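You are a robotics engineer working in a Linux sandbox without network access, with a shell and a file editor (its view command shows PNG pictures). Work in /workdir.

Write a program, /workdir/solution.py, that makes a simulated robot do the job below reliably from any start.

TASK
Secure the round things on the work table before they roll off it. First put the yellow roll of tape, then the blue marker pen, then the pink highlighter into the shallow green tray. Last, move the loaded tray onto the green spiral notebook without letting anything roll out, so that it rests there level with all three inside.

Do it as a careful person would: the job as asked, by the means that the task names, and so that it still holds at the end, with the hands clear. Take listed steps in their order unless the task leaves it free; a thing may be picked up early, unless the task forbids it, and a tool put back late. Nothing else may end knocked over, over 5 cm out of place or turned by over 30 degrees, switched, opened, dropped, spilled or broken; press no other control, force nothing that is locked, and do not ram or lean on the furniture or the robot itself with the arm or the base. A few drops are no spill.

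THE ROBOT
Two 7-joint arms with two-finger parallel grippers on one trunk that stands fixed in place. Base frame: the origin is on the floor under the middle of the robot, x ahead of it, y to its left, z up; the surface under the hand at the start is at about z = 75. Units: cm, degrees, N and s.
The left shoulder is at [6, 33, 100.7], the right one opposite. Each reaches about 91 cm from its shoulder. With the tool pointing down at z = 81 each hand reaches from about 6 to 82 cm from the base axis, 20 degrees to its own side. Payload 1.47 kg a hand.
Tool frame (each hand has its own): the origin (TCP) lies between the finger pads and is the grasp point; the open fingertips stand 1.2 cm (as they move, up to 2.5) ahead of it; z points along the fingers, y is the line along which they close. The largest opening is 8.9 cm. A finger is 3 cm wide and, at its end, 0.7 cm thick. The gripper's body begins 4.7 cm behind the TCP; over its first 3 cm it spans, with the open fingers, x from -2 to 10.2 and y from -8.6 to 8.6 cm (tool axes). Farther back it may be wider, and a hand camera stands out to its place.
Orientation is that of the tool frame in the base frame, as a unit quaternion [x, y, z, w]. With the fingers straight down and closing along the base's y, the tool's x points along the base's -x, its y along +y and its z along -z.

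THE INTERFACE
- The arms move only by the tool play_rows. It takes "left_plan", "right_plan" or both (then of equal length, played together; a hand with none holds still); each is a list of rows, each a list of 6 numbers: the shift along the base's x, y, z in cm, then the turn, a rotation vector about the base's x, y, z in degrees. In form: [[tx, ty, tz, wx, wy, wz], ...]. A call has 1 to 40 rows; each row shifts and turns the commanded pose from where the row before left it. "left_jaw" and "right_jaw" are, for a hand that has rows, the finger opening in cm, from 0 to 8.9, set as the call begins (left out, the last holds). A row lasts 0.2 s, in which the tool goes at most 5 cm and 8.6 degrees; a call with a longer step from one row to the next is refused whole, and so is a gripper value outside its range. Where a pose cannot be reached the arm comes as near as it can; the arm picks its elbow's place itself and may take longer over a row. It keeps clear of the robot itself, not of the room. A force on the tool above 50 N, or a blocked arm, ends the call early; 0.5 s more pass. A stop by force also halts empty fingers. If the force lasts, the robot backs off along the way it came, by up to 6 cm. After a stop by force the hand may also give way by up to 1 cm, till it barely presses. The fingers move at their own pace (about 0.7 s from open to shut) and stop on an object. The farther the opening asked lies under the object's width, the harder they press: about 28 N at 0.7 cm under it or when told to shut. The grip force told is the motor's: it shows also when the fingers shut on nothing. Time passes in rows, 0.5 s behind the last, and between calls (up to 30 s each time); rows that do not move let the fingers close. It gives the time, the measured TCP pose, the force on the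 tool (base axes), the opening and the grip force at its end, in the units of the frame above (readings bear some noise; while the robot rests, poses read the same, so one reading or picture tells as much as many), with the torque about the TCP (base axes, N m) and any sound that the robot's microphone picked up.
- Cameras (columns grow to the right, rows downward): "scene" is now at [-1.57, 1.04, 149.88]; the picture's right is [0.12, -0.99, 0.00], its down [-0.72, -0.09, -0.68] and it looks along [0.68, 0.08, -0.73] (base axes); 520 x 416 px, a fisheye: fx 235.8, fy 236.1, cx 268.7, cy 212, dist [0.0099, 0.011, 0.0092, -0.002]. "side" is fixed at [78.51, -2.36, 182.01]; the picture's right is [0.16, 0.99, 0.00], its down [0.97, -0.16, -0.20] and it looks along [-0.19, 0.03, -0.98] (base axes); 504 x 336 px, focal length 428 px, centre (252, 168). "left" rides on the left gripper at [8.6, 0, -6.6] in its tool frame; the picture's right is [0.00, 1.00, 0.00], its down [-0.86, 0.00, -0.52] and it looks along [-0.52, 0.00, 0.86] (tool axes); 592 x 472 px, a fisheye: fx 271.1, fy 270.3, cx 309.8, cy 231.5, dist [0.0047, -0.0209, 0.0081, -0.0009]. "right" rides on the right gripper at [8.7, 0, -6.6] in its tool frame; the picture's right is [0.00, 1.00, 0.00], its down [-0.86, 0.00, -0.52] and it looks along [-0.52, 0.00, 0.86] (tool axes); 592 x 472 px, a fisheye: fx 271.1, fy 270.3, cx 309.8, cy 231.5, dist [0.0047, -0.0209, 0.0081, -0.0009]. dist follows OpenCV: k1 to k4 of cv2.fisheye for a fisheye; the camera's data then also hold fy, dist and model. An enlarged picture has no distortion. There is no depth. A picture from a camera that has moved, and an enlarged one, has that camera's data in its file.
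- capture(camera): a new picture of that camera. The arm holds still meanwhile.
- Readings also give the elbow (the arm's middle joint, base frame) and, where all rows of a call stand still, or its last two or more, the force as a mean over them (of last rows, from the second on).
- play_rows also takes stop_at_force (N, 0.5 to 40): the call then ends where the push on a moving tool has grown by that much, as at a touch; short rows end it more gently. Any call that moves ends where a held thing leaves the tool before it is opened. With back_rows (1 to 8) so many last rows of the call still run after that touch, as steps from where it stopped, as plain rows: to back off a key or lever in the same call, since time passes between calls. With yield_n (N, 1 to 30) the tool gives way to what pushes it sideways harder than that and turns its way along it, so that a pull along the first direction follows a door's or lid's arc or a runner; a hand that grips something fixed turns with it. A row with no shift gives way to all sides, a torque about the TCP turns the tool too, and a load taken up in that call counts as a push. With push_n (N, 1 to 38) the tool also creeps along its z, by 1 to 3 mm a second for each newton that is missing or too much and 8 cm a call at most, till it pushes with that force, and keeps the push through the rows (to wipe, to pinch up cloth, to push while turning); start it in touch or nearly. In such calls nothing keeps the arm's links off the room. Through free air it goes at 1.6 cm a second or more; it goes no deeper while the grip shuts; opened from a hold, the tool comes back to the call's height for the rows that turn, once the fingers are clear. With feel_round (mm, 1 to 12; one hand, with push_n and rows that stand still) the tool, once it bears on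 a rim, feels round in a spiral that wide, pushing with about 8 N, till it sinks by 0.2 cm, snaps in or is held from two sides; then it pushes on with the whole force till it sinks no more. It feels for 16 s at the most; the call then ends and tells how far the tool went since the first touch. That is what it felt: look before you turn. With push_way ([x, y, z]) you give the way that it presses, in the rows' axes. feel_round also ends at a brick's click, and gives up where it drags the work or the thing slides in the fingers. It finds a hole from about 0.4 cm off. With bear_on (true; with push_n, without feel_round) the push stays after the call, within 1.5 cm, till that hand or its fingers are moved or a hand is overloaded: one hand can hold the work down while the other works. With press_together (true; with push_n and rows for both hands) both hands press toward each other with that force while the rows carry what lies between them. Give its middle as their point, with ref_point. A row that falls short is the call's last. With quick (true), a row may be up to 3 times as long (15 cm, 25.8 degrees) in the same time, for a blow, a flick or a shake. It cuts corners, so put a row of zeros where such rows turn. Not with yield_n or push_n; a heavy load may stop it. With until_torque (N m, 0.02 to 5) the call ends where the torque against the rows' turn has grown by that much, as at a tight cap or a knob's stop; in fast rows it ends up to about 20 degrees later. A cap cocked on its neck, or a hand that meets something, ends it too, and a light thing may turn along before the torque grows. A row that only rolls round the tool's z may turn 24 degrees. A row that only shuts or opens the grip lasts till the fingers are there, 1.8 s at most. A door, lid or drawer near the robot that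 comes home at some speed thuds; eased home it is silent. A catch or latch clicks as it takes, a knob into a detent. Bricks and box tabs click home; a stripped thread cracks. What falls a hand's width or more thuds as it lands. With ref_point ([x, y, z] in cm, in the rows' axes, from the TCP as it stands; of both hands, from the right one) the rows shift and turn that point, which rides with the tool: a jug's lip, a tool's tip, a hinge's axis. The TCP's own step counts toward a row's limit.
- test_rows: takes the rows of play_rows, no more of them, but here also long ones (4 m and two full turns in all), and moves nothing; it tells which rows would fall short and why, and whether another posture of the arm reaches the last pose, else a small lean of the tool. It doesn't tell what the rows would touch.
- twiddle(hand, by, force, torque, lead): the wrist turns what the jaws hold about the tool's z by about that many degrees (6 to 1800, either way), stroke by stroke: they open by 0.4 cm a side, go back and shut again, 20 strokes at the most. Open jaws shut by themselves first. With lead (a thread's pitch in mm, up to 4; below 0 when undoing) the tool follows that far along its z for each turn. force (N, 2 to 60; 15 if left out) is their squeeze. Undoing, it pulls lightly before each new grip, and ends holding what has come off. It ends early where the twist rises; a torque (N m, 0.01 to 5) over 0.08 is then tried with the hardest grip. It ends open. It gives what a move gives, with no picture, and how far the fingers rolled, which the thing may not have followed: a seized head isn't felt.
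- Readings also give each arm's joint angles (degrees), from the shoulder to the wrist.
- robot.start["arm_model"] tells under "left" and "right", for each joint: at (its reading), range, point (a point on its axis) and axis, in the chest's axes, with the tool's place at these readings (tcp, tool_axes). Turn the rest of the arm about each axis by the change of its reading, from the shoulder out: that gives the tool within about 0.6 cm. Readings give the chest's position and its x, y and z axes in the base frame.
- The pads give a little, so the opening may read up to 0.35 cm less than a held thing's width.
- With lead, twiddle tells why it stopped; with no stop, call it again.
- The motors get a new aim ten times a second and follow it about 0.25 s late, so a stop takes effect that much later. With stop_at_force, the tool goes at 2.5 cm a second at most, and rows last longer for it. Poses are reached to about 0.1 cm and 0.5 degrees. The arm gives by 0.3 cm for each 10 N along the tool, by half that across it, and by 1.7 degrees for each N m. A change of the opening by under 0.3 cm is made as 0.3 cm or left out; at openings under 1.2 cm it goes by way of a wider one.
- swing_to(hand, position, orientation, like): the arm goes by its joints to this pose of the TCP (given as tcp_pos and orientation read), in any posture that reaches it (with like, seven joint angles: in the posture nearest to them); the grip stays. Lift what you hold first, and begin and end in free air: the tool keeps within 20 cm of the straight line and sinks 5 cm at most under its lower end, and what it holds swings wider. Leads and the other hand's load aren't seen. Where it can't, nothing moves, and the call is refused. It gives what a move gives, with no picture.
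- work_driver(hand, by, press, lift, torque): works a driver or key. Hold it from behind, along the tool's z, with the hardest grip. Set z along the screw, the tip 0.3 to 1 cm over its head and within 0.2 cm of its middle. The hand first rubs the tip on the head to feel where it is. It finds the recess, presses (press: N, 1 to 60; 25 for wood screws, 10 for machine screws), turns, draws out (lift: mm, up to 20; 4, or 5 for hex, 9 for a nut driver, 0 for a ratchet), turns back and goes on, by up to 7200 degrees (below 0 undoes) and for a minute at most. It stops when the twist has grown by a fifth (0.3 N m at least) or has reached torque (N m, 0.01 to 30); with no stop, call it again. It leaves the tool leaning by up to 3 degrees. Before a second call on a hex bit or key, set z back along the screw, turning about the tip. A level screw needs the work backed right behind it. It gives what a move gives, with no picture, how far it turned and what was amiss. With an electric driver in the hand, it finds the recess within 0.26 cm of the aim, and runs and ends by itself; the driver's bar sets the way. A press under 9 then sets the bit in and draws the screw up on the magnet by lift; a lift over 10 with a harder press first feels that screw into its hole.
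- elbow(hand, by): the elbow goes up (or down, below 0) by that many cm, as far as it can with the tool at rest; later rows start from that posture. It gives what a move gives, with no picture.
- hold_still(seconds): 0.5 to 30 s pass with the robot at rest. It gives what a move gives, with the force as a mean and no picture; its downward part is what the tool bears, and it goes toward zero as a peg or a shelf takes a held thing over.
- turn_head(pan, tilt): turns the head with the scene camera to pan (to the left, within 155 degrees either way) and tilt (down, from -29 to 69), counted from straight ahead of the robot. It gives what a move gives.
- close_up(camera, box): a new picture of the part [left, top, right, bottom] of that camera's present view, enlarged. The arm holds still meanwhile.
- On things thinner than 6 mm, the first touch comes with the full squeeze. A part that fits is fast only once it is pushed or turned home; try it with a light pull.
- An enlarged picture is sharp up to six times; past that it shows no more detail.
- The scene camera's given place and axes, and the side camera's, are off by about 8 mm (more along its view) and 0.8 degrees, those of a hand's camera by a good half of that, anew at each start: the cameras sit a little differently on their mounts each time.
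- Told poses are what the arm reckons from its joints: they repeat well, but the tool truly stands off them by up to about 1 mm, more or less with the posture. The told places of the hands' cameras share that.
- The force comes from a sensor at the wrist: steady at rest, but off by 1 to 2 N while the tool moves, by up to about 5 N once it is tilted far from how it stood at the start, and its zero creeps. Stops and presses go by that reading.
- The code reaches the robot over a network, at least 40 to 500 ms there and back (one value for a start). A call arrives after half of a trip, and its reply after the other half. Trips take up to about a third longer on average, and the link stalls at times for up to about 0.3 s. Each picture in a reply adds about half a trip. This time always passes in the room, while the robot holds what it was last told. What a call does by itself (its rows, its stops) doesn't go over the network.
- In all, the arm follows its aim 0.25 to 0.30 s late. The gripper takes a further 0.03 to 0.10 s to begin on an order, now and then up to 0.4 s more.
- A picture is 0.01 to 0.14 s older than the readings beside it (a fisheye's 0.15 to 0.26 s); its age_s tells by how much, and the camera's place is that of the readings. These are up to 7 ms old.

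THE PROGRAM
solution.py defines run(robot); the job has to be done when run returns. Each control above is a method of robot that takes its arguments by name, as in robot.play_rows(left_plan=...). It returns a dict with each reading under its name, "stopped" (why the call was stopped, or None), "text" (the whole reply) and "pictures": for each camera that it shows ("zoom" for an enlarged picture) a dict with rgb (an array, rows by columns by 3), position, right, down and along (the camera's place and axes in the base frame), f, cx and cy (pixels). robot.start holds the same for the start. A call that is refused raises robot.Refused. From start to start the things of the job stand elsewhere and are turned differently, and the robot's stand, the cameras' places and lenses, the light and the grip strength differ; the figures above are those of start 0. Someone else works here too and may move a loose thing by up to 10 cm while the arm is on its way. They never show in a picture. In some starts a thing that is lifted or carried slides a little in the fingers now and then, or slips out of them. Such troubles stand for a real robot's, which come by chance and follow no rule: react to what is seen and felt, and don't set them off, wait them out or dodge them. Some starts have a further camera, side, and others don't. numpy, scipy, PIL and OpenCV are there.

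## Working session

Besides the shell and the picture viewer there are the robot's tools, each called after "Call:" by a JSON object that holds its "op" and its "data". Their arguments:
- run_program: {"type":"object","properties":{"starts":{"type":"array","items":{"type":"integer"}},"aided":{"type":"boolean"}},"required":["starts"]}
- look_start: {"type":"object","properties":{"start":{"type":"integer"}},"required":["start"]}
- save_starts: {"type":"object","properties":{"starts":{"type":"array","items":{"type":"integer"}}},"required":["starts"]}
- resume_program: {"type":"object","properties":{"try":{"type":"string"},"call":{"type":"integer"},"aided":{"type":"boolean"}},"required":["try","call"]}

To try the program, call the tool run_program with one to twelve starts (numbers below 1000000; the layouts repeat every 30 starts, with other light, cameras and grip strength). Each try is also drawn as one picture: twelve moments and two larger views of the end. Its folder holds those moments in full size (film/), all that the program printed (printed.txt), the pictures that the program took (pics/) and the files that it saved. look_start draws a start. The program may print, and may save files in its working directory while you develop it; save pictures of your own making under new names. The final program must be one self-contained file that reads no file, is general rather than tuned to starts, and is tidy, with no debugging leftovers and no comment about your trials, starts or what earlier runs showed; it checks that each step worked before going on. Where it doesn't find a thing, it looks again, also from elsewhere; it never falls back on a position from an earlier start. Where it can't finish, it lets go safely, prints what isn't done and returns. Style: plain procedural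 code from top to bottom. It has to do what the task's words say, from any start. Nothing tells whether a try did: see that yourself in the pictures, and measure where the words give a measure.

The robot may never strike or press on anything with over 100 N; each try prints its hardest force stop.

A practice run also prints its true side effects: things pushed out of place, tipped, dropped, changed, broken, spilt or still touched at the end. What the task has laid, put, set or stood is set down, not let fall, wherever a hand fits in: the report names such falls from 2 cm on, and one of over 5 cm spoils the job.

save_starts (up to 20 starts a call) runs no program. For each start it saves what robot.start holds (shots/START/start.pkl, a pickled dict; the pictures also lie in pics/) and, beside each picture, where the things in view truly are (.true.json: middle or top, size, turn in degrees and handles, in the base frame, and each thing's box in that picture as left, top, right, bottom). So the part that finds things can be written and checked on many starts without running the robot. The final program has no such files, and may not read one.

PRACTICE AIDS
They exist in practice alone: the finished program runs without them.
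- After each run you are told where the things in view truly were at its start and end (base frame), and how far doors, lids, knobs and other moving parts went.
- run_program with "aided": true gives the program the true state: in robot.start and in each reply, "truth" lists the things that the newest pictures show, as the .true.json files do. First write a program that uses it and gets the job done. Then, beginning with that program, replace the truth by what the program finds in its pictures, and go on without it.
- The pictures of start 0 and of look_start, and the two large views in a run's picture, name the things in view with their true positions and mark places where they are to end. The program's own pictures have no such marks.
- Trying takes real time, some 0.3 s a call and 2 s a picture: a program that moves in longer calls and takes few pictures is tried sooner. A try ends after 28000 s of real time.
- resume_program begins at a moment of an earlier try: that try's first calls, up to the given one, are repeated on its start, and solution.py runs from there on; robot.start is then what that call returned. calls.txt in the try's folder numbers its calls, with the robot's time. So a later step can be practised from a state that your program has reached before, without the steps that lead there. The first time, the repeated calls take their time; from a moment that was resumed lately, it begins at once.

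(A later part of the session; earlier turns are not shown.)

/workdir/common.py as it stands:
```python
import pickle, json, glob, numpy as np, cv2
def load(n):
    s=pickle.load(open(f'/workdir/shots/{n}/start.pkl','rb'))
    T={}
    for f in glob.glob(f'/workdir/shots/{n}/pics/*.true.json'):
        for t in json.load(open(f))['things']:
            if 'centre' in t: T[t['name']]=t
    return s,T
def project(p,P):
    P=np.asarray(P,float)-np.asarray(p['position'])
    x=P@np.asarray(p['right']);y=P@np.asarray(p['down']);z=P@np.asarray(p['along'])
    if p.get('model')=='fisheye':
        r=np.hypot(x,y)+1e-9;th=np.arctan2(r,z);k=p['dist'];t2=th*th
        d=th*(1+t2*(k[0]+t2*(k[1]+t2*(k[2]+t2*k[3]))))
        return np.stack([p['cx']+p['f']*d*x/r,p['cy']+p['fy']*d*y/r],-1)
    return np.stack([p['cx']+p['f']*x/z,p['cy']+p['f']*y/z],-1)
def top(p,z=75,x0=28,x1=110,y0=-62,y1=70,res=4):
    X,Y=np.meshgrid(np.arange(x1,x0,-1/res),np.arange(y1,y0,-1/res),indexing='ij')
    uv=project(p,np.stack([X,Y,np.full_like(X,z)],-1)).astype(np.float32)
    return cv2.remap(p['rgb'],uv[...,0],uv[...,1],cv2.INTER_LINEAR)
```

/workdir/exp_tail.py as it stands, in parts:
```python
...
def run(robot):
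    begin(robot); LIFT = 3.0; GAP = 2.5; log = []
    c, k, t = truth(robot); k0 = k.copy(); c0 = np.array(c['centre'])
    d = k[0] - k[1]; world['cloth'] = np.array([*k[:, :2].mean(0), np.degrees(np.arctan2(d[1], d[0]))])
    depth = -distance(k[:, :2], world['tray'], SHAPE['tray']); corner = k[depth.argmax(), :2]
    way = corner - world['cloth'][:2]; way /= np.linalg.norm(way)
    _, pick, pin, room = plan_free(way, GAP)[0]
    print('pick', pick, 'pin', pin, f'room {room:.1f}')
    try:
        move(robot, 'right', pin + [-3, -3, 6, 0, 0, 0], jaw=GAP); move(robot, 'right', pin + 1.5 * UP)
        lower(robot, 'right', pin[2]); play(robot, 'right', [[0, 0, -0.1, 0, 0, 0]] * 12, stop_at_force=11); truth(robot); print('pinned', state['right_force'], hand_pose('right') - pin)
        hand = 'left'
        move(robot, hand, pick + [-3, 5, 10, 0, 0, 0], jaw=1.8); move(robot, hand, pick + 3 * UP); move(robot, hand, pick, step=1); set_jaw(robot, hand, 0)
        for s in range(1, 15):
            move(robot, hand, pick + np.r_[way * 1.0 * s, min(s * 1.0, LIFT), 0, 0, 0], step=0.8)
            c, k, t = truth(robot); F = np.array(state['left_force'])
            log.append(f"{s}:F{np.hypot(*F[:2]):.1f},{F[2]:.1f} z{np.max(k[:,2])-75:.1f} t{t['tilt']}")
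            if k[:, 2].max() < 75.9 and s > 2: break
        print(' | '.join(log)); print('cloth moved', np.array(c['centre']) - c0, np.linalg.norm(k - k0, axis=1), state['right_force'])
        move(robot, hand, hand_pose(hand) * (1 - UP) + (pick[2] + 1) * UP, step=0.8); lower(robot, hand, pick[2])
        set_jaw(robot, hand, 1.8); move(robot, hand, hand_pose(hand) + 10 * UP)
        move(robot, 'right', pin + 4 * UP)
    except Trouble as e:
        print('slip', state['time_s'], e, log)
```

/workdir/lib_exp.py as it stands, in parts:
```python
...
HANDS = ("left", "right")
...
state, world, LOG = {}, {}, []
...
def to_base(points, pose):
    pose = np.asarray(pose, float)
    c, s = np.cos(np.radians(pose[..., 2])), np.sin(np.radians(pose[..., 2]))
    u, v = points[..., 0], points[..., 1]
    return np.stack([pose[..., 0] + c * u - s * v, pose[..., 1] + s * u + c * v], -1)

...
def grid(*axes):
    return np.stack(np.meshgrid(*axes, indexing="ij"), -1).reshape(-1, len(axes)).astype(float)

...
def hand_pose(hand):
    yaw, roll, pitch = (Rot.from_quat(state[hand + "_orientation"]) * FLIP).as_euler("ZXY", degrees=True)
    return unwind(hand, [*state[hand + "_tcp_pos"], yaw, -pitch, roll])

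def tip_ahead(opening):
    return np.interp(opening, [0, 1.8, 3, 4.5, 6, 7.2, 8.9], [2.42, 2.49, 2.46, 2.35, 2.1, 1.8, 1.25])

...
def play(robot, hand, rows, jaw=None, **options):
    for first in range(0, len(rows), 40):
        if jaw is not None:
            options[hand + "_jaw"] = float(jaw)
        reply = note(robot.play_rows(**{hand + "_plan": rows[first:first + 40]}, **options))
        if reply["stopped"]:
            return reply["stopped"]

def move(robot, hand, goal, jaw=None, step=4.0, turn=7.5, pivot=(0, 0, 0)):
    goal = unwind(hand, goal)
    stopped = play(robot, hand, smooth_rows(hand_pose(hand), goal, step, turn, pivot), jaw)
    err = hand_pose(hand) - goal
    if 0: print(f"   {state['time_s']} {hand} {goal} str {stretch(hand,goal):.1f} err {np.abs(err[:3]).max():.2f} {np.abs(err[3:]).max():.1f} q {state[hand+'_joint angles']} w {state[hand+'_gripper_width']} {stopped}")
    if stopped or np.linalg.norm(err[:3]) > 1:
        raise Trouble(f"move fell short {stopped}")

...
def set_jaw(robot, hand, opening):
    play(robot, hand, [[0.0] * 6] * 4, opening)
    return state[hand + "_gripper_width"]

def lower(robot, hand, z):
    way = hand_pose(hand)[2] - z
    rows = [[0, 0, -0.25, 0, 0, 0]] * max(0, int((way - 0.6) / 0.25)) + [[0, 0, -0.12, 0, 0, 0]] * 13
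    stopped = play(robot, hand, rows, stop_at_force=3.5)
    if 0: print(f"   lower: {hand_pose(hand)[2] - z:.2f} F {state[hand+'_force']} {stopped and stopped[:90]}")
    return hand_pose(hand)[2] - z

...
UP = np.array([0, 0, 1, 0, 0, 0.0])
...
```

Call:
{"op": "run_program", "data": {"starts": [2,28,22], "aided": true}}

```text
start 2: the program ran to its end; ended at 68 s after 44 calls; force stops 0; side effects: tray is still touched; screen cloth is still touched; picture: runs/011_start2/film.png
truly, at the start (base frame, cm): insulating tape middle [48.6, 39.9, 75.9], turned 61.0 degrees; small tray top [64.7, 4.0, 75.5], turned -166.0 degrees; marker pen middle [68.4, 42.0, 75.9], turned 99.0 degrees; highlighter middle [43.8, 12.9, 75.8], turned 122.0 degrees; small tray middle [64.7, 4.0, 76.3], turned -166.0 degrees; notebook middle [51.3, -17.9, 75.6], turned 94.0 degrees; screen cloth middle [76.7, 1.2, 75.1], its own corners [[82.2, 10.7, 75.1], [68.6, 6.7, 75.0], [71.5, -7.4, 75.1], [85.4, -3.5, 75.1]], 100% lying open; gadget drawer middle [58.7, -0.5, 62.3], slid to 0.0 (shut 0.0, open 32.8); table phone plug middle [77.5, 38.5, 75.3], turned -87.0 degrees; white charger middle [78.0, 47.8, 76.3], turned -95.0 degrees; blue phone middle [75.0, 25.0, 75.4], turned 4.0 degrees; power bank middle [76.8, 60.3, 76.5], turned -100.0 degrees; table wide usb plug middle [82.5, 47.4, 76.4], turned -95.0 degrees
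truly, at the end (base frame, cm): insulating tape middle [48.6, 39.9, 75.9], turned 61.0 degrees; small tray top [52.5, 11.2, 76.7], turned -166.0 degrees; marker pen middle [68.4, 42.0, 75.9], turned 99.0 degrees; highlighter middle [43.8, 12.9, 75.8], turned 122.0 degrees; small tray middle [52.6, 11.2, 77.5], turned -166.0 degrees; notebook middle [51.3, -17.9, 75.6], turned 94.0 degrees; screen cloth middle [72.5, 2.5, 75.3], its own corners [[75.6, 11.6, 75.1], [63.0, 7.1, 75.5], [68.9, -5.6, 75.1], [82.0, -0.7, 75.1]], 93% lying open; empty cable box middle [87.8, 14.8, 76.3], turned -176.0 degrees; lamp button middle [97.1, 6.0, 77.3], slid to -0.0 (shut 0.0, open 0.2); cordless reading lamp middle [100.0, 3.0, 87.5], turned -95.0 degrees; blue phone middle [75.0, 25.0, 75.4], turned 4.0 degrees; wooden phone stand middle [102.5, -13.1, 80.9], turned -100.0 degrees; gadget drawer middle [58.7, -0.5, 62.3], slid to 0.0 (shut 0.0, open 32.8); lamp head middle [95.5, 3.4, 100.7], turned to -0.4 degrees (shut -20.0, open 50.0); table phone plug middle [77.5, 38.5, 75.3], turned -87.0 degrees; white charger middle [78.0, 47.8, 76.3], turned -95.0 degrees
truly, parts that move: gadget drawer slides from 0 (shut) to 328 (open) mm: 0 at the start, 0 to 0 on the way, 0 at the end; lamp head turns from -20 (shut) to 50 (open) degrees: -0.4 at the start, -0.4 to -0.4 on the way, -0.4 at the end; lamp button slides from 0 (shut) to 2 (open) mm: -0 at the start, -0 to -0 on the way, -0 at the end; blue phone power key slides from 0 (shut) to 1 (open) mm: -0 at the start, -0 to -0 on the way, -0 at the end
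pick [63.05 10.6  78.24 14.    0.    0.  ] pin [79.71 -1.69 77.86 53.59 40.    0.  ] room 9.3
pinned [0.2, 0.0, 2.7] [-0.01 -0.05  0.18  0.08  0.22 -0.03]
1:F0.3,-1.0 z1.0 t0 | 2:F0.1,-1.0 z2.0 t0 | 3:F0.4,-1.2 z3.0 t1 | 4:F0.2,-1.1 z2.9 t0 | 5:F0.2,-1.3 z3.1 t1 | 6:F0.4,-1.1 z3.0 t1 | 7:F0.1,-1.1 z2.9 t0 | 8:F0.4,-1.5 z2.9 t1 | 9:F1.4,-1.6 z2.9 t0 | 10:F2.7,-1.7 z3.0 t1 | 11:F3.5,-2.1 z2.7 t1 | 12:F3.6,-1.7 z2.6 t1 | 13:F4.9,-2.5 z2.7 t1 | 14:F7.6,-2.5 z2.5 t1
cloth moved [-3.1  1.   1.3] [8.04 5.69 3.71 3.26] [-6.9, 3.3, 4.0]
slip 68.4 move fell short stopped in row 5 (right hand): the held thing left the tool; the commanded pose is now the measured one ['1:F0.3,-1.0 z1.0 t0', '2:F0.1,-1.0 z2.0 t0', '3:F0.4,-1.2 z3.0 t1', '4:F0.2,-1.1 z2.9 t0', '5:F0.2,-1.3 z3.1 t1', '6:F0.4,-1.1 z3.0 t1', '7:F0.1,-1.1 z2.9 t0', '8:F0.4,-1.5 z2.9 t1', '9:F1.4,-1.6 z2.9 t0', '10:F2.7,-1.7 z3.0 t1', '11:F3.5,-2.1 z2.7 t1', '12:F3.6,-1.7 z2.6 t1', '13:F4.9,-2.5 z2.7 t1', '14:F7.6,-2.5 z2.5 t1']

start 28: the program ran to its end; ended at 82 s after 46 calls; force stops 0; side effects: none; picture: runs/011_start28/film.png
truly, at the start (base frame, cm): insulating tape middle [56.4, 10.8, 75.9], turned 177.0 degrees; small tray top [66.8, -1.8, 75.5], turned -175.0 degrees; marker pen middle [63.5, 25.7, 75.9], turned 60.0 degrees; highlighter middle [41.9, 0.8, 75.8], turned -106.0 degrees; small tray middle [66.8, -1.8, 76.3], turned -175.0 degrees; notebook middle [73.2, -34.0, 75.6], turned 37.0 degrees; table phone plug middle [77.5, 28.5, 75.3], turned -87.0 degrees; blue phone middle [75.0, 15.0, 75.4], turned 4.0 degrees; white charger middle [78.0, 37.8, 76.3], turned -95.0 degrees; screen cloth middle [76.7, -8.8, 75.1], its own corners [[82.2, 0.7, 75.1], [68.5,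 -3.2, 75.0], [71.5, -17.4, 75.1], [85.4, -13.5, 75.1]], 100% lying open; table wide usb plug middle [82.5, 37.4, 76.4], turned -95.0 degrees; power bank middle [76.8, 50.3, 76.5], turned -100.0 degrees; gadget drawer middle [58.7, -10.5, 62.3], slid to 0.0 (shut 0.0, open 32.8); lamp head middle [95.5, -6.6, 100.7], turned to -0.4 degrees (shut -20.0, open 50.0); empty cable box middle [87.8, 4.8, 76.3], turned -176.0 degrees
truly, at the end (base frame, cm): insulating tape middle [56.4, 10.8, 75.9], turned 177.0 degrees; small tray top [55.5, 5.0, 76.8], turned -175.0 degrees; marker pen middle [63.5, 25.7, 75.9], turned 60.0 degrees; highlighter middle [41.9, 0.8, 75.8], turned -106.0 degrees; small tray middle [55.6, 4.9, 77.6], turned -175.0 degrees; notebook middle [73.2, -34.0, 75.6], turned 37.0 degrees; screen cloth middle [77.0, -9.3, 75.5], its own corners [[80.6, 0.6, 75.1], [69.2, -6.6, 75.8], [71.4, -15.5, 75.1], [85.2, -13.1, 75.1]], 84% lying open; empty cable box middle [87.8, 4.8, 76.3], turned -176.0 degrees; lamp button middle [97.1, -4.0, 77.3], slid to -0.0 (shut 0.0, open 0.2); cordless reading lamp middle [100.0, -7.0, 87.5], turned -95.0 degrees; lamp head middle [95.5, -6.6, 100.7], turned to -0.4 degrees (shut -20.0, open 50.0); blue phone middle [75.0, 15.0, 75.4], turned 4.0 degrees; wooden phone stand middle [102.5, -23.1, 80.9], turned -100.0 degrees; gadget drawer middle [58.7, -10.5, 62.3], slid to 0.0 (shut 0.0, open 32.8); table phone plug middle [77.5, 28.5, 75.3], turned -87.0 degrees; white charger middle [78.0, 37.8, 76.3], turned -95.0 degrees
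truly, parts that move: gadget drawer slides from 0 (shut) to 328 (open) mm: 0 at the start, 0 to 0 on the way, 0 at the end; lamp head turns from -20 (shut) to 50 (open) degrees: -0.4 at the start, -0.4 to -0.4 on the way, -0.4 at the end; lamp button slides from 0 (shut) to 2 (open) mm: -0 at the start, -0 to -0 on the way, -0 at the end
pick [66.21  4.97 78.24  5.    0.    0.  ] pin [ 79.76 -11.32  77.89  46.84  30.     0.  ] room 9.9
pinned [0.2, -0.2, 1.9] [ 0.08 -0.06  0.1   0.38 -0.04 -0.06]
1:F0.4,-1.0 z0.8 t0 | 2:F0.6,-0.5 z1.8 t1 | 3:F0.3,-1.1 z2.9 t0 | 4:F0.7,-0.8 z2.7 t0 | 5:F0.2,-0.8 z2.8 t1 | 6:F0.6,-0.7 z2.8 t1 | 7:F0.4,-0.8 z2.9 t1 | 8:F0.6,-1.1 z2.8 t0 | 9:F1.4,-1.0 z2.9 t1 | 10:F1.6,-1.4 z2.7 t1 | 11:F4.0,-1.5 z2.5 t1 | 12:F6.6,-2.4 z2.5 t1 | 13:F0.3,-0.7 z0.8 t0
cloth moved [ 0.3 -0.5  0.4] [1.6  3.56 1.9  0.45] [-0.1, -0.2, 0.6]

start 22: the program ran to its end; ended at 75 s after 48 calls; force stops 0; side effects: screen cloth was pushed out of place; picture: runs/011_start22/film.png
truly, at the start (base frame, cm): insulating tape middle [44.0, 43.1, 75.9], turned -83.0 degrees; small tray top [66.8, -3.7, 75.5], turned 80.0 degrees; marker pen middle [50.6, 28.0, 75.9], turned -13.0 degrees; highlighter middle [43.8, 10.7, 75.8], turned 31.0 degrees; small tray middle [66.8, -3.7, 76.3], turned 80.0 degrees; notebook middle [57.5, -33.7, 75.6], turned 142.0 degrees; gadget drawer middle [58.7, -5.5, 62.3], slid to 0.0 (shut 0.0, open 32.8); screen cloth middle [76.7, -3.8, 75.1], its own corners [[82.2, 5.7, 75.1], [68.6, 1.8, 75.0], [71.5, -12.4, 75.1], [85.4, -8.5, 75.1]], 100% lying open
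truly, at the end (base frame, cm): insulating tape middle [44.0, 43.1, 75.9], turned -83.0 degrees; small tray top [55.0, 3.6, 75.5], turned 80.0 degrees; marker pen middle [50.6, 28.0, 75.9], turned -13.0 degrees; highlighter middle [43.8, 10.7, 75.8], turned 31.0 degrees; small tray middle [55.0, 3.6, 76.3], turned 80.0 degrees; notebook middle [57.5, -33.7, 75.6], turned 142.0 degrees; screen cloth middle [69.2, 1.4, 75.1], its own corners [[73.5, 10.5, 75.1], [60.7, 6.4, 75.0], [64.8, -6.8, 75.1], [78.1, -2.7, 75.1]], 96% lying open; empty cable box middle [87.8, 9.8, 76.3], turned -176.0 degrees; lamp button middle [97.1, 1.0, 77.3], slid to -0.0 (shut 0.0, open 0.2); cordless reading lamp middle [100.0, -2.0, 87.5], turned -95.0 degrees; lamp head middle [95.5, -1.6, 100.7], turned to -0.4 degrees (shut -20.0, open 50.0); wooden phone stand middle [102.5, -18.1, 80.9], turned -100.0 degrees; blue phone middle [75.0, 20.0, 75.4], turned 4.0 degrees; gadget drawer middle [58.7, -5.5, 62.3], slid to 0.0 (shut 0.0, open 32.8); table phone plug middle [77.5, 33.5, 75.3], turned -87.0 degrees; table charging cable middle [97.9, 29.8, 75.2]
truly, parts that move: gadget drawer slides from 0 (shut) to 328 (open) mm: 0 at the start, 0 to 0 on the way, 0 at the end; lamp head turns from -20 (shut) to 50 (open) degrees: -0.4 at the start, -0.4 to -0.4 on the way, -0.4 at the end; lamp button slides from 0 (shut) to 2 (open) mm: -0 at the start, -0 to -0 on the way, -0 at the end
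pick [ 60.51  -0.22  78.6  260.    20.     0.  ] pin [79.85 -6.36 77.89 50.29 30.    0.  ] room 8.0
pinned [0.4, 0.3, 2.4] [ 0.02  0.07  0.07  0.34  0.3  -0.22]
1:F0.2,-0.9 z1.0 t1 | 2:F0.5,-0.6 z1.9 t0 | 3:F0.4,-0.7 z2.8 t1 | 4:F0.2,-0.6 z2.8 t1 | 5:F0.6,-0.7 z2.9 t0 | 6:F0.8,-1.0 z2.8 t1 | 7:F1.1,-1.0 z2.4 t1 | 8:F0.7,-0.8 z2.3 t1 | 9:F0.4,-0.6 z2.6 t1 | 10:F0.7,-0.7 z2.5 t1 | 11:F0.8,-0.9 z2.4 t1 | 12:F0.9,-0.8 z2.4 t1 | 13:F0.3,-0.6 z2.7 t1 | 14:F0.5,-0.7 z2.9 t0
cloth moved [-7.5  5.2  0.2] [9.94 9.05 8.81 9.32] [0.0, 0.4, -0.1]
```

```bash
cd /workdir && python3 - <<'E'
s=open('exp_tail.py').read()
s=s.replace("play(robot, 'right', [[0, 0, -0.1, 0, 0, 0]] * 12, stop_at_force=11)","play(robot, 'right', [[0.0] * 6] * 6, push_n=16, push_way=[0, 0, -1], bear_on=True)")
s=s.replace("range(1, 15)","range(1, 19)").replace("""log.append(f"{s}:""","""if np.hypot(*F[:2]) > 1 or k[:, 2].max() < 75.9: log.append(f"{s}:""")
s=s.replace("move(robot, hand, hand_pose(hand) * (1 - UP) + (pick[2] + 1) * UP, step=0.8); lower(robot, hand, pick[2])\n        set_jaw(robot, hand, 1.8); move(robot, hand, hand_pose(hand) + 10 * UP)\n        move(robot, 'right', pin + 4 * UP)","move(robot, 'right', pin + 4 * UP); move(robot, hand, hand_pose(hand) * (1 - UP) + (pick[2] + 1) * UP, step=0.8); lower(robot, hand, pick[2])\n        set_jaw(robot, hand, 1.8); move(robot, hand, hand_pose(hand) + 10 * UP)")
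s=s.replace("print('slip', state['time_s'], e, log)","print('slip', state['time_s'], e)")
open('exp_tail.py','w').write(s)
E
cat lib_exp.py exp_mid.py exp_tail.py > solution.py
```

```text
(no output)
```

Call:
{"op": "run_program", "data": {"starts": [2,22,23,16], "aided": true}}

```text
start 2: the program ran to its end; ended at 64 s after 42 calls; force stops 0; side effects: tray is still touched; picture: runs/012_start2/film.png
truly, at the start (base frame, cm): insulating tape middle [48.6, 39.9, 75.9], turned 61.0 degrees; small tray top [64.7, 4.0, 75.5], turned -166.0 degrees; marker pen middle [68.4, 42.0, 75.9], turned 99.0 degrees; highlighter middle [43.8, 12.9, 75.8], turned 122.0 degrees; small tray middle [64.7, 4.0, 76.3], turned -166.0 degrees; notebook middle [51.3, -17.9, 75.6], turned 94.0 degrees; screen cloth middle [76.7, 1.2, 75.1], its own corners [[82.2, 10.7, 75.1], [68.6, 6.7, 75.0], [71.5, -7.4, 75.1], [85.4, -3.5, 75.1]], 100% lying open; gadget drawer middle [58.7, -0.5, 62.3], slid to 0.0 (shut 0.0, open 32.8); table phone plug middle [77.5, 38.5, 75.3], turned -87.0 degrees; white charger middle [78.0, 47.8, 76.3], turned -95.0 degrees; blue phone middle [75.0, 25.0, 75.4], turned 4.0 degrees; power bank middle [76.8, 60.3, 76.5], turned -100.0 degrees; table wide usb plug middle [82.5, 47.4, 76.4], turned -95.0 degrees
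truly, at the end (base frame, cm): insulating tape middle [48.6, 39.9, 75.9], turned 61.0 degrees; small tray top [53.2, 10.8, 78.4], turned -167.0 degrees; marker pen middle [68.4, 42.0, 75.9], turned 99.0 degrees; highlighter middle [43.8, 12.9, 75.8], turned 122.0 degrees; small tray middle [53.3, 10.8, 79.2], turned -167.0 degrees; notebook middle [51.3, -17.9, 75.6], turned 94.0 degrees; screen cloth middle [76.6, 1.0, 75.2], its own corners [[80.8, 10.5, 75.1], [69.0, 6.1, 75.6], [71.5, -7.4, 75.1], [85.2, -3.2, 75.1]], 95% lying open; empty cable box middle [87.8, 14.8, 76.3], turned -176.0 degrees; lamp button middle [97.1, 6.0, 77.3], slid to -0.0 (shut 0.0, open 0.2); cordless reading lamp middle [100.0, 3.0, 87.5], turned -95.0 degrees; blue phone middle [75.0, 25.0, 75.4], turned 4.0 degrees; wooden phone stand middle [102.5, -13.1, 80.9], turned -100.0 degrees; lamp head middle [95.5, 3.4, 100.7], turned to -0.4 degrees (shut -20.0, open 50.0); gadget drawer middle [58.7, -0.5, 62.3], slid to 0.0 (shut 0.0, open 32.8); table phone plug middle [77.5, 38.5, 75.3], turned -87.0 degrees; white charger middle [78.0, 47.8, 76.3], turned -95.0 degrees
truly, parts that move: gadget drawer slides from 0 (shut) to 328 (open) mm: 0 at the start, 0 to 0 on the way, 0 at the end; lamp head turns from -20 (shut) to 50 (open) degrees: -0.4 at the start, -0.4 to -0.4 on the way, -0.4 at the end; lamp button slides from 0 (shut) to 2 (open) mm: -0 at the start, -0 to -0 on the way, -0 at the end; blue phone power key slides from 0 (shut) to 1 (open) mm: -0 at the start, -0 to -0 on the way, -0 at the end
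pick [63.05 10.6  78.24 14.    0.    0.  ] pin [79.71 -1.69 77.86 53.59 40.    0.  ] room 9.3
pinned [-2.5, -0.9, 14.9] [ 0.31  0.03  0.15 -0.02  1.05  0.  ]
8:F1.1,-1.6 z3.0 t0 | 9:F2.5,-2.0 z2.7 t1 | 10:F3.5,-2.0 z2.8 t1 | 11:F6.1,-2.2 z2.7 t1 | 12:F7.6,-2.9 z2.6 t1 | 13:F0.1,-0.9 z0.7 t0
cloth moved [0.2 0.  0.2] [1.6  1.16 0.67 0.81] [-1.4, 0.7, 15.5]
slip 64.1 move fell short stopped in row 3 (right hand): the held thing left the tool; the commanded pose is now the measured one

start 22: the program ran to its end; ended at 53 s after 34 calls; force stops 0; side effects: tray is still touched; picture: runs/012_start22/film.png
truly, at the start (base frame, cm): insulating tape middle [44.0, 43.1, 75.9], turned -83.0 degrees; small tray top [66.8, -3.7, 75.5], turned 80.0 degrees; marker pen middle [50.6, 28.0, 75.9], turned -13.0 degrees; highlighter middle [43.8, 10.7, 75.8], turned 31.0 degrees; small tray middle [66.8, -3.7, 76.3], turned 80.0 degrees; notebook middle [57.5, -33.7, 75.6], turned 142.0 degrees; gadget drawer middle [58.7, -5.5, 62.3], slid to 0.0 (shut 0.0, open 32.8); screen cloth middle [76.7, -3.8, 75.1], its own corners [[82.2, 5.7, 75.1], [68.6, 1.8, 75.0], [71.5, -12.4, 75.1], [85.4, -8.5, 75.1]], 100% lying open
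truly, at the end (base frame, cm): insulating tape middle [44.0, 43.1, 75.9], turned -83.0 degrees; small tray top [58.9, 1.1, 78.2], turned 80.0 degrees; marker pen middle [50.6, 28.0, 75.9], turned -13.0 degrees; highlighter middle [43.8, 10.7, 75.8], turned 31.0 degrees; small tray middle [58.9, 1.0, 79.0], turned 80.0 degrees; notebook middle [57.5, -33.7, 75.6], turned 142.0 degrees; screen cloth middle [76.9, -3.7, 75.2], its own corners [[82.4, 5.3, 75.1], [69.5, 2.5, 75.3], [71.1, -11.5, 75.1], [85.1, -8.8, 75.1]], 99% lying open; empty cable box middle [87.8, 9.8, 76.3], turned -176.0 degrees; lamp button middle [97.1, 1.0, 77.3], slid to -0.0 (shut 0.0, open 0.2); cordless reading lamp middle [100.0, -2.0, 87.5], turned -95.0 degrees; gadget drawer middle [58.7, -5.5, 62.3], slid to 0.0 (shut 0.0, open 32.8); wooden phone stand middle [102.5, -18.1, 80.9], turned -100.0 degrees; lamp head middle [95.5, -1.6, 100.7], turned to -0.4 degrees (shut -20.0, open 50.0); blue phone middle [75.0, 20.0, 75.4], turned 4.0 degrees; table phone plug middle [77.5, 33.5, 75.3], turned -87.0 degrees; table charging cable middle [97.9, 29.8, 75.2]
truly, parts that move: gadget drawer slides from 0 (shut) to 328 (open) mm: 0 at the start, 0 to 0 on the way, 0 at the end; lamp head turns from -20 (shut) to 50 (open) degrees: -0.4 at the start, -0.4 to -0.4 on the way, -0.4 at the end; lamp button slides from 0 (shut) to 2 (open) mm: -0 at the start, -0 to -0 on the way, -0 at the end
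pick [ 60.51  -0.22  78.6  260.    20.     0.  ] pin [79.85 -6.36 77.89 50.29 30.    0.  ] room 8.0
pinned [-2.3, -0.4, 15.2] [ 0.41  0.14  0.05  0.26  1.04 -0.29]
6:F1.1,-0.9 z2.8 t1 | 7:F3.2,-1.4 z2.5 t1 | 8:F6.4,-2.2 z2.3 t2 | 9:F0.2,-1.0 z0.3 t1
cloth moved [0.6 0.6 0.1] [0.45 1.26 1.26 0.45] [-2.0, 1.4, 15.8]
slip 53.4 move fell short None

start 23: the program ran to its end; ended at 76 s after 44 calls; force stops 0; side effects: tray is still touched; picture: runs/012_start23/film.png
truly, at the start (base frame, cm): insulating tape middle [39.0, 7.8, 75.9], turned 121.0 degrees; small tray top [60.9, -4.4, 75.5], turned -7.0 degrees; marker pen middle [61.8, 30.9, 75.9], turned -80.0 degrees; highlighter middle [43.1, -7.6, 75.8], turned -35.0 degrees; small tray middle [60.9, -4.4, 76.3], turned -7.0 degrees; notebook middle [50.6, -31.3, 75.6], turned 91.0 degrees; screen cloth middle [71.7, -8.8, 75.1], its own corners [[77.2, 0.7, 75.1], [63.6, -3.2, 75.0], [66.5, -17.4, 75.1], [80.4, -13.5, 75.1]], 100% lying open; gadget drawer middle [53.7, -10.5, 62.3], slid to 0.0 (shut 0.0, open 32.8); blue phone middle [70.0, 15.0, 75.4], turned 4.0 degrees; lamp head middle [90.5, -6.6, 100.7], turned to -0.4 degrees (shut -20.0, open 50.0); table phone plug middle [72.5, 28.5, 75.3], turned -87.0 degrees
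truly, at the end (base frame, cm): insulating tape middle [39.0, 7.8, 75.9], turned 121.0 degrees; small tray top [48.3, 3.0, 77.9], turned -8.0 degrees; marker pen middle [61.8, 30.9, 75.9], turned -80.0 degrees; highlighter middle [43.1, -7.6, 75.8], turned -35.0 degrees; small tray middle [48.3, 3.0, 78.7], turned -8.0 degrees; notebook middle [50.6, -31.3, 75.6], turned 91.0 degrees; screen cloth middle [71.7, -8.6, 75.2], its own corners [[76.8, 0.6, 75.2], [63.8, -2.9, 75.2], [66.4, -16.8, 75.1], [80.1, -13.3, 75.1]], 99% lying open; empty cable box middle [82.8, 4.8, 76.3], turned -176.0 degrees; lamp button middle [92.1, -4.0, 77.3], slid to -0.0 (shut 0.0, open 0.2); cordless reading lamp middle [95.0, -7.0, 87.5], turned -95.0 degrees; blue phone middle [70.0, 15.0, 75.4], turned 4.0 degrees; wooden phone stand middle [97.5, -23.1, 80.9], turned -100.0 degrees; lamp head middle [90.5, -6.6, 100.7], turned to -0.4 degrees (shut -20.0, open 50.0); gadget drawer middle [53.7, -10.5, 62.3], slid to 0.0 (shut 0.0, open 32.8); table phone plug middle [72.5, 28.5, 75.3], turned -87.0 degrees; white charger middle [73.0, 37.8, 76.3], turned -95.0 degrees
truly, parts that move: gadget drawer slides from 0 (shut) to 328 (open) mm: 0 at the start, 0 to 0 on the way, 0 at the end; lamp head turns from -20 (shut) to 50 (open) degrees: -0.4 at the start, -0.4 to -0.4 on the way, -0.4 at the end; lamp button slides from 0 (shut) to 2 (open) mm: -0 at the start, -0 to -0 on the way, -0 at the end
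pick [59.41  2.63 78.6  -7.   20.    0.  ] pin [ 75.07 -11.04  77.84  47.98  20.     0.  ] room 8.9
pinned [-2.6, -1.3, 16.0] [ 0.3   0.14  0.11 -0.09  0.7  -0.5 ]
8:F1.3,-1.1 z3.0 t0 | 9:F4.1,-2.0 z2.6 t1 | 10:F7.6,-2.6 z2.5 t2 | 11:F9.3,-3.1 z2.6 t2 | 12:F11.4,-3.0 z2.5 t4 | 13:F12.6,-2.7 z2.3 t6 | 14:F0.3,-0.6 z0.2 t2
cloth moved [0.3 0.3 0.1] [0.42 0.46 0.78 0.5 ] [-1.1, 0.4, 14.8]
slip 75.9 move fell short stopped in row 3 (right hand): the held thing left the tool; the commanded pose is now the measured one

start 16: the program ran to its end; ended at 76 s after 44 calls; force stops 0; side effects: tray is still touched; picture: runs/012_start16/film.png
truly, at the start (base frame, cm): insulating tape middle [38.8, 10.6, 75.9], turned 20.0 degrees; small tray top [63.7, -1.5, 75.5], turned -117.0 degrees; marker pen middle [53.2, 36.0, 75.9], turned 50.0 degrees; highlighter middle [46.2, -13.9, 75.8], turned 101.0 degrees; small tray middle [63.7, -1.5, 76.3], turned -117.0 degrees; notebook middle [64.7, -24.6, 75.6], turned -99.0 degrees; blue phone middle [70.0, 25.0, 75.4], turned 4.0 degrees; screen cloth middle [71.7, 1.2, 75.1], its own corners [[77.1, 10.7, 75.1], [63.6, 6.8, 75.0], [66.5, -7.4, 75.0], [80.4, -3.4, 75.1]], 100% lying open; gadget drawer middle [53.7, -0.5, 62.3], slid to 0.0 (shut 0.0, open 32.8)
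truly, at the end (base frame, cm): insulating tape middle [38.8, 10.6, 75.9], turned 20.0 degrees; small tray top [51.5, 6.1, 78.1], turned -117.0 degrees; marker pen middle [53.2, 36.0, 75.9], turned 50.0 degrees; highlighter middle [46.2, -13.9, 75.8], turned 101.0 degrees; small tray middle [51.6, 6.1, 78.9], turned -117.0 degrees; notebook middle [64.7, -24.6, 75.6], turned -99.0 degrees; screen cloth middle [71.6, 0.8, 75.2], its own corners [[75.6, 10.4, 75.1], [63.9, 5.4, 75.2], [66.5, -7.5, 75.1], [80.0, -3.2, 75.1]], 94% lying open; lamp button middle [92.1, 6.0, 77.3], slid to -0.0 (shut 0.0, open 0.2); empty cable box middle [82.8, 14.8, 76.3], turned -176.0 degrees; cordless reading lamp middle [95.0, 3.0, 87.5], turned -95.0 degrees; gadget drawer middle [53.7, -0.5, 62.3], slid to 0.0 (shut 0.0, open 32.8); wooden phone stand middle [97.5, -13.1, 80.9], turned -100.0 degrees; lamp head middle [90.5, 3.4, 100.7], turned to -0.4 degrees (shut -20.0, open 50.0); blue phone middle [70.0, 25.0, 75.4], turned 4.0 degrees; table phone plug middle [72.5, 38.5, 75.3], turned -87.0 degrees; table charging cable middle [92.9, 34.8, 75.2]
truly, parts that move: gadget drawer slides from 0 (shut) to 328 (open) mm: 0 at the start, 0 to 0 on the way, 0 at the end; lamp head turns from -20 (shut) to 50 (open) degrees: -0.4 at the start, -0.4 to -0.4 on the way, -0.4 at the end; lamp button slides from 0 (shut) to 2 (open) mm: -0 at the start, -0 to -0 on the way, -0 at the end
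pick [  58.7     3.67   78.6  -117.     20.      0.  ] pin [76.08 -1.41 77.84 24.27 20.    0.  ] room 4.8
pinned [-2.6, -0.8, 16.0] [ 0.41  0.22  0.19  0.07  0.77 -0.47]
1:F2.7,-1.5 z0.7 t2 | 2:F5.8,-2.5 z1.5 t5 | 11:F2.3,-1.2 z2.7 t2 | 12:F4.5,-2.0 z2.6 t2 | 13:F8.3,-2.6 z2.4 t2 | 14:F0.6,-0.9 z0.3 t2
cloth moved [ 0.3 -0.1  0.2] [2.11 2.86 1.14 1.  ] [-1.2, 1.4, 15.4]
slip 76.1 move fell short stopped in row 3 (right hand): the held thing left the tool; the commanded pose is now the measured one
```

```bash
cd /workdir && cp exp_tail.py exp_free.py && python3 - <<'E'
from common import *
L=pickle.load(open('runs/004_start0/log.pkl','rb'))
print([ (l['tag'],l['hand'][0]) for l in L])
print({k:v for k,v in L[0]['pic'].items() if k!='rgb'})
sel=[l for l in L if l['tag'] in('survey','look tape','hover marker','over marker','over highlighter')][:6]
ims=[cv2.resize(l['pic']['rgb'][:,:,::-1].copy(),(540,430)) for l in sel]
cv2.imwrite('v/a.jpg',np.vstack([np.hstack(ims[:3]),np.hstack(ims[3:])]),[1,92])
E
```

```text
[('survey', 'l'), ('survey', 'r'), ('look tape', 'l'), ('hover tape', 'l'), ('lifted tape', 'l'), ('over tape', 'l'), ('placed tape', 'l'), ('look marker', 'l'), ('hover marker', 'l'), ('lifted marker', 'l'), ('over marker', 'l'), ('placed marker', 'l'), ('look highlighter', 'r'), ('hover highlighter', 'r'), ('lifted highlighter', 'r'), ('over highlighter', 'r'), ('placed highlighter', 'r'), ('look notebook', 'r'), ('head before', 's'), ('look tray', 'r'), ('hover tray', 'r'), ('lifted tray', 'r'), ('over tray', 'r'), ('head over', 's'), ('placed tray', 'r'), ('survey end', 'l'), ('survey end', 'r')]
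{'position': array([ 65.93,  26.  , 126.39]), 'right': array([-4.3e-03, -1.0e+00,  6.0e-04]), 'down': array([-0.9494,  0.0043,  0.314 ]), 'along': array([-3.140e-01,  9.000e-04, -9.494e-01]), 'f': 271.1, 'cx': 309.8, 'cy': 231.5, 'fy': 270.3, 'dist': array([ 0.0047, -0.0209,  0.0081, -0.0009]), 'model': 'fisheye', 'age_s': 0.193}
```

View /workdir/v/a.jpg

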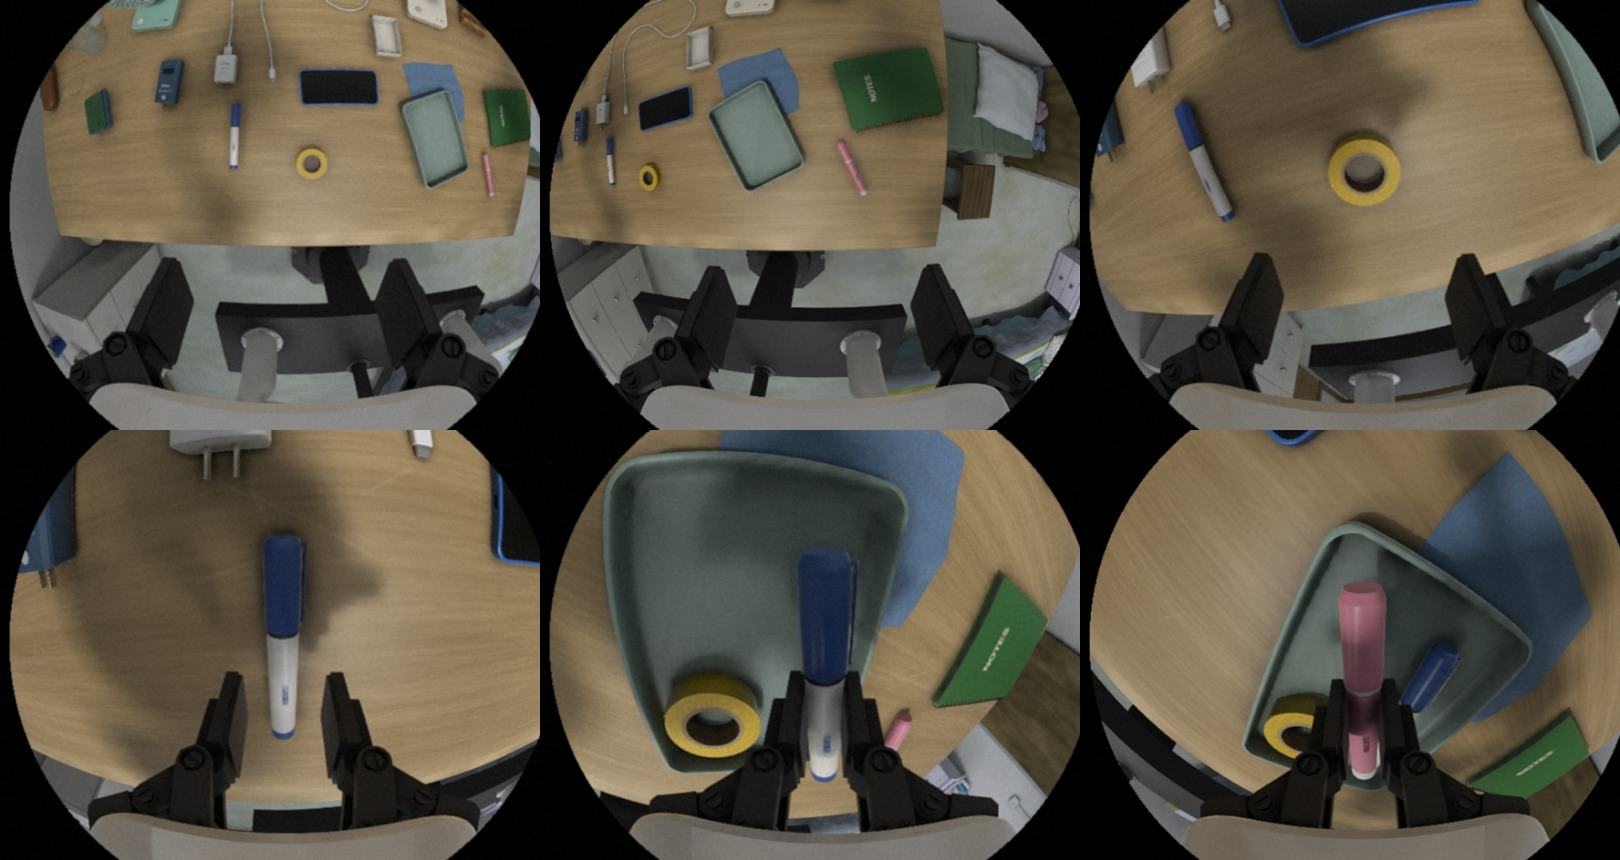

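```bash
cd /workdir && cat > vis.py <<'E'
import cv2
import numpy as np
from scipy.optimize import minimize
exec(open('/workdir/lib_exp.py').read())
def camera_axes(p):
    return np.array([p["right"], p["down"], p["along"]])
def project(p, points):
    q = (points - p["position"]) @ camera_axes(p).T
    r = np.hypot(q[..., 0], q[..., 1]) + 1e-9
    a = np.arctan2(r, q[..., 2])
    bent = a * np.polyval([*p["dist"][::-1], 1], a * a) / r
    return q[..., :2] * bent[..., None] * [p["f"], p["fy"]] + [p["cx"], p["cy"]]
def sample(image, pixels):
    flat = pixels.reshape(len(pixels), -1, 2).astype(np.float32)
    return cv2.remap(image, flat, None, cv2.INTER_LINEAR).reshape(pixels.shape[:-1] + image.shape[2:])
def tool_frame(st, hand):
    return Rot.from_quat(st[hand + "_orientation"]), np.array(st[hand + "_tcp_pos"])
def calibrate(pictures, st, hand):
    bright = np.max([cv2.GaussianBlur(p["rgb"].mean(2).astype(np.float32), (0, 0), 1) for p in pictures], 0)
    bright = np.log(np.clip(bright, 25, 90))
    y, z = st[hand + "_gripper_width"] / 2, tip_ahead(st[hand + "_gripper_width"])
    edges = [(1.5, y + t, z, 0, 0, 1) for t in np.linspace(0.1, 0.6, 6)]
    edges += [(1.5, y + 0.7, z - t, 0, 1, 0) for t in np.linspace(0.2, 1.4, 6)]
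    edges += [(t, y, z, 0, -1, 0) for t in np.linspace(-1.2, 1.2, 6)]
    edges = np.r_[edges, np.array(edges) * [1, -1, 1, 1, -1, 1]]
    turn, tcp = tool_frame(st, hand)
    shift = np.zeros(3)
    for step, count in ((0.12, 13), (0.03, 6)):
        shifts = shift + grid(*[step * np.arange(-count, count + 1)] * 3)
        outer, inner = (sample(bright, project(pictures[-1], tcp + (edges[:, :3] + s * edges[:, 3:] - shifts[:, None]) @ turn.as_matrix().T)) for s in (step + 0.05, -step - 0.05))
        score = (outer - inner).mean(1)
        shift = shifts[score.argmax()]
    return shift, score.max()
E
cat > an4.py <<'E'
from common import load
from vis import *
pts={}
def chroma(c): return np.log(c[...,[0,2]]+2)-np.log(c[...,[1]]+2)
S=[]
for n in range(40):
    s,T=load(n)
    for h in HANDS:
        p=dict(s['pictures'][h]); sh,sc=calibrate([p],s,h); S.append([*sh,sc,s[h+'_gripper_width']])
        turn,tcp=tool_frame(s,h); p['position']=p['position']+turn.apply(sh)
        im=cv2.GaussianBlur(p['rgb'].astype(np.float32),(0,0),0.8)
        b=np.r_[im[455:,170:220].reshape(-1,3),im[455:,400:450].reshape(-1,3)]; g=b.mean(1); white=np.median(b[g>=np.median(g)],0)
        def add(k,name,loc,z):
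            if name not in T: return
            t=T[name]; P=np.c_[to_base(np.array(loc,float),[*t['centre'][:2],t['yaw']]),np.full(len(loc),z)]
            uv=project(p,P)
            if (uv[:,1]>270).any() or (uv[:,1]<5).any() or (np.hypot(uv[:,0]-310,uv[:,1]-231)>250).any(): return
            c=np.median(sample(im,uv[None])[0],0); pts.setdefault(k,[]).append([*(chroma(c)-chroma(white)),c.mean()/white.mean(),white.mean()])
        add('tape','insulating tape',[(2.4,0),(0,2.4),(-2.4,0),(0,-2.4)],76.9)
        add('m+','marker pen',[(3,0),(4,0),(5,0)],75.9); add('m-','marker pen',[(-2,0),(-3,0),(-4,0)],75.9)
        add('pink','highlighter',[(3,0),(4,0),(-3,0)],75.9)
        add('tray','small tray',[(3,0),(-3,0),(0,2)],75.5); add('nb','notebook',[(3,0),(-3,0),(0,3),(0,-3)],76.3)
        if 'blue phone' in T:
            T['c']=dict(centre=np.array(T['blue phone']['centre'])+[1.7,-23.8,0],yaw=0); add('cloth','c',[(4,0),(4,3),(3,-3)],75)
        T['w']=dict(centre=[55,20 if h=='left' else -15],yaw=0); add('wood','w',grid(np.arange(-5,8,2),np.arange(-15,15,3)),75)
S=np.array(S); good=S[:,3]>0.45; print(good.sum(),S[good].mean(0),S[good].std(0),np.abs(S[good]).max(0),np.sort(S[:,3])[:20], S[:,4].min())
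for k,v in pts.items():
    v=np.array(v); print(k,len(v),np.percentile(v,[3,50,97],axis=0).T.round(2).tolist())
E
python3 an4.py
```

```text
79 [-0.12  0.    0.4   0.87  8.88] [0.42 0.29 0.52 0.12 0.01] [1.11 0.69 1.71 1.1  8.9 ] [0.42 0.55 0.6  0.63 0.64 0.64 0.67 0.71 0.72 0.74 0.74 0.74 0.74 0.74 0.75 0.76 0.76 0.76 0.77 0.79] 8.87
tape 44 [[0.16, 0.17, 0.19], [-1.21, -1.08, -0.73], [0.41, 0.68, 0.86], [119.42, 153.22, 180.09]]
m- 40 [[-0.03, 0.0, 0.05], [-0.08, -0.01, 0.03], [0.57, 0.87, 1.22], [127.35, 155.79, 181.24]]
pink 44 [[0.32, 0.42, 0.45], [0.07, 0.13, 0.16], [0.63, 0.86, 1.01], [114.16, 150.02, 178.45]]
wood 49 [[-0.06, 0.13, 0.18], [-0.4, -0.31, -0.25], [0.43, 0.61, 0.72], [116.38, 155.01, 199.29]]
m+ 35 [[-0.38, -0.3, -0.1], [0.26, 0.48, 0.53], [0.29, 0.4, 0.88], [123.73, 149.7, 177.87]]
nb 14 [[-0.58, -0.52, -0.47], [-0.54, -0.48, -0.44], [0.28, 0.32, 0.41], [126.41, 165.33, 215.63]]
tray 37 [[-0.16, -0.14, -0.11], [-0.08, -0.05, -0.03], [0.59, 0.74, 0.88], [118.99, 152.47, 199.83]]
cloth 1 [[-0.21, -0.21, -0.21], [0.21, 0.21, 0.21], [0.64, 0.64, 0.64], [196.46, 196.46, 196.46]]
```

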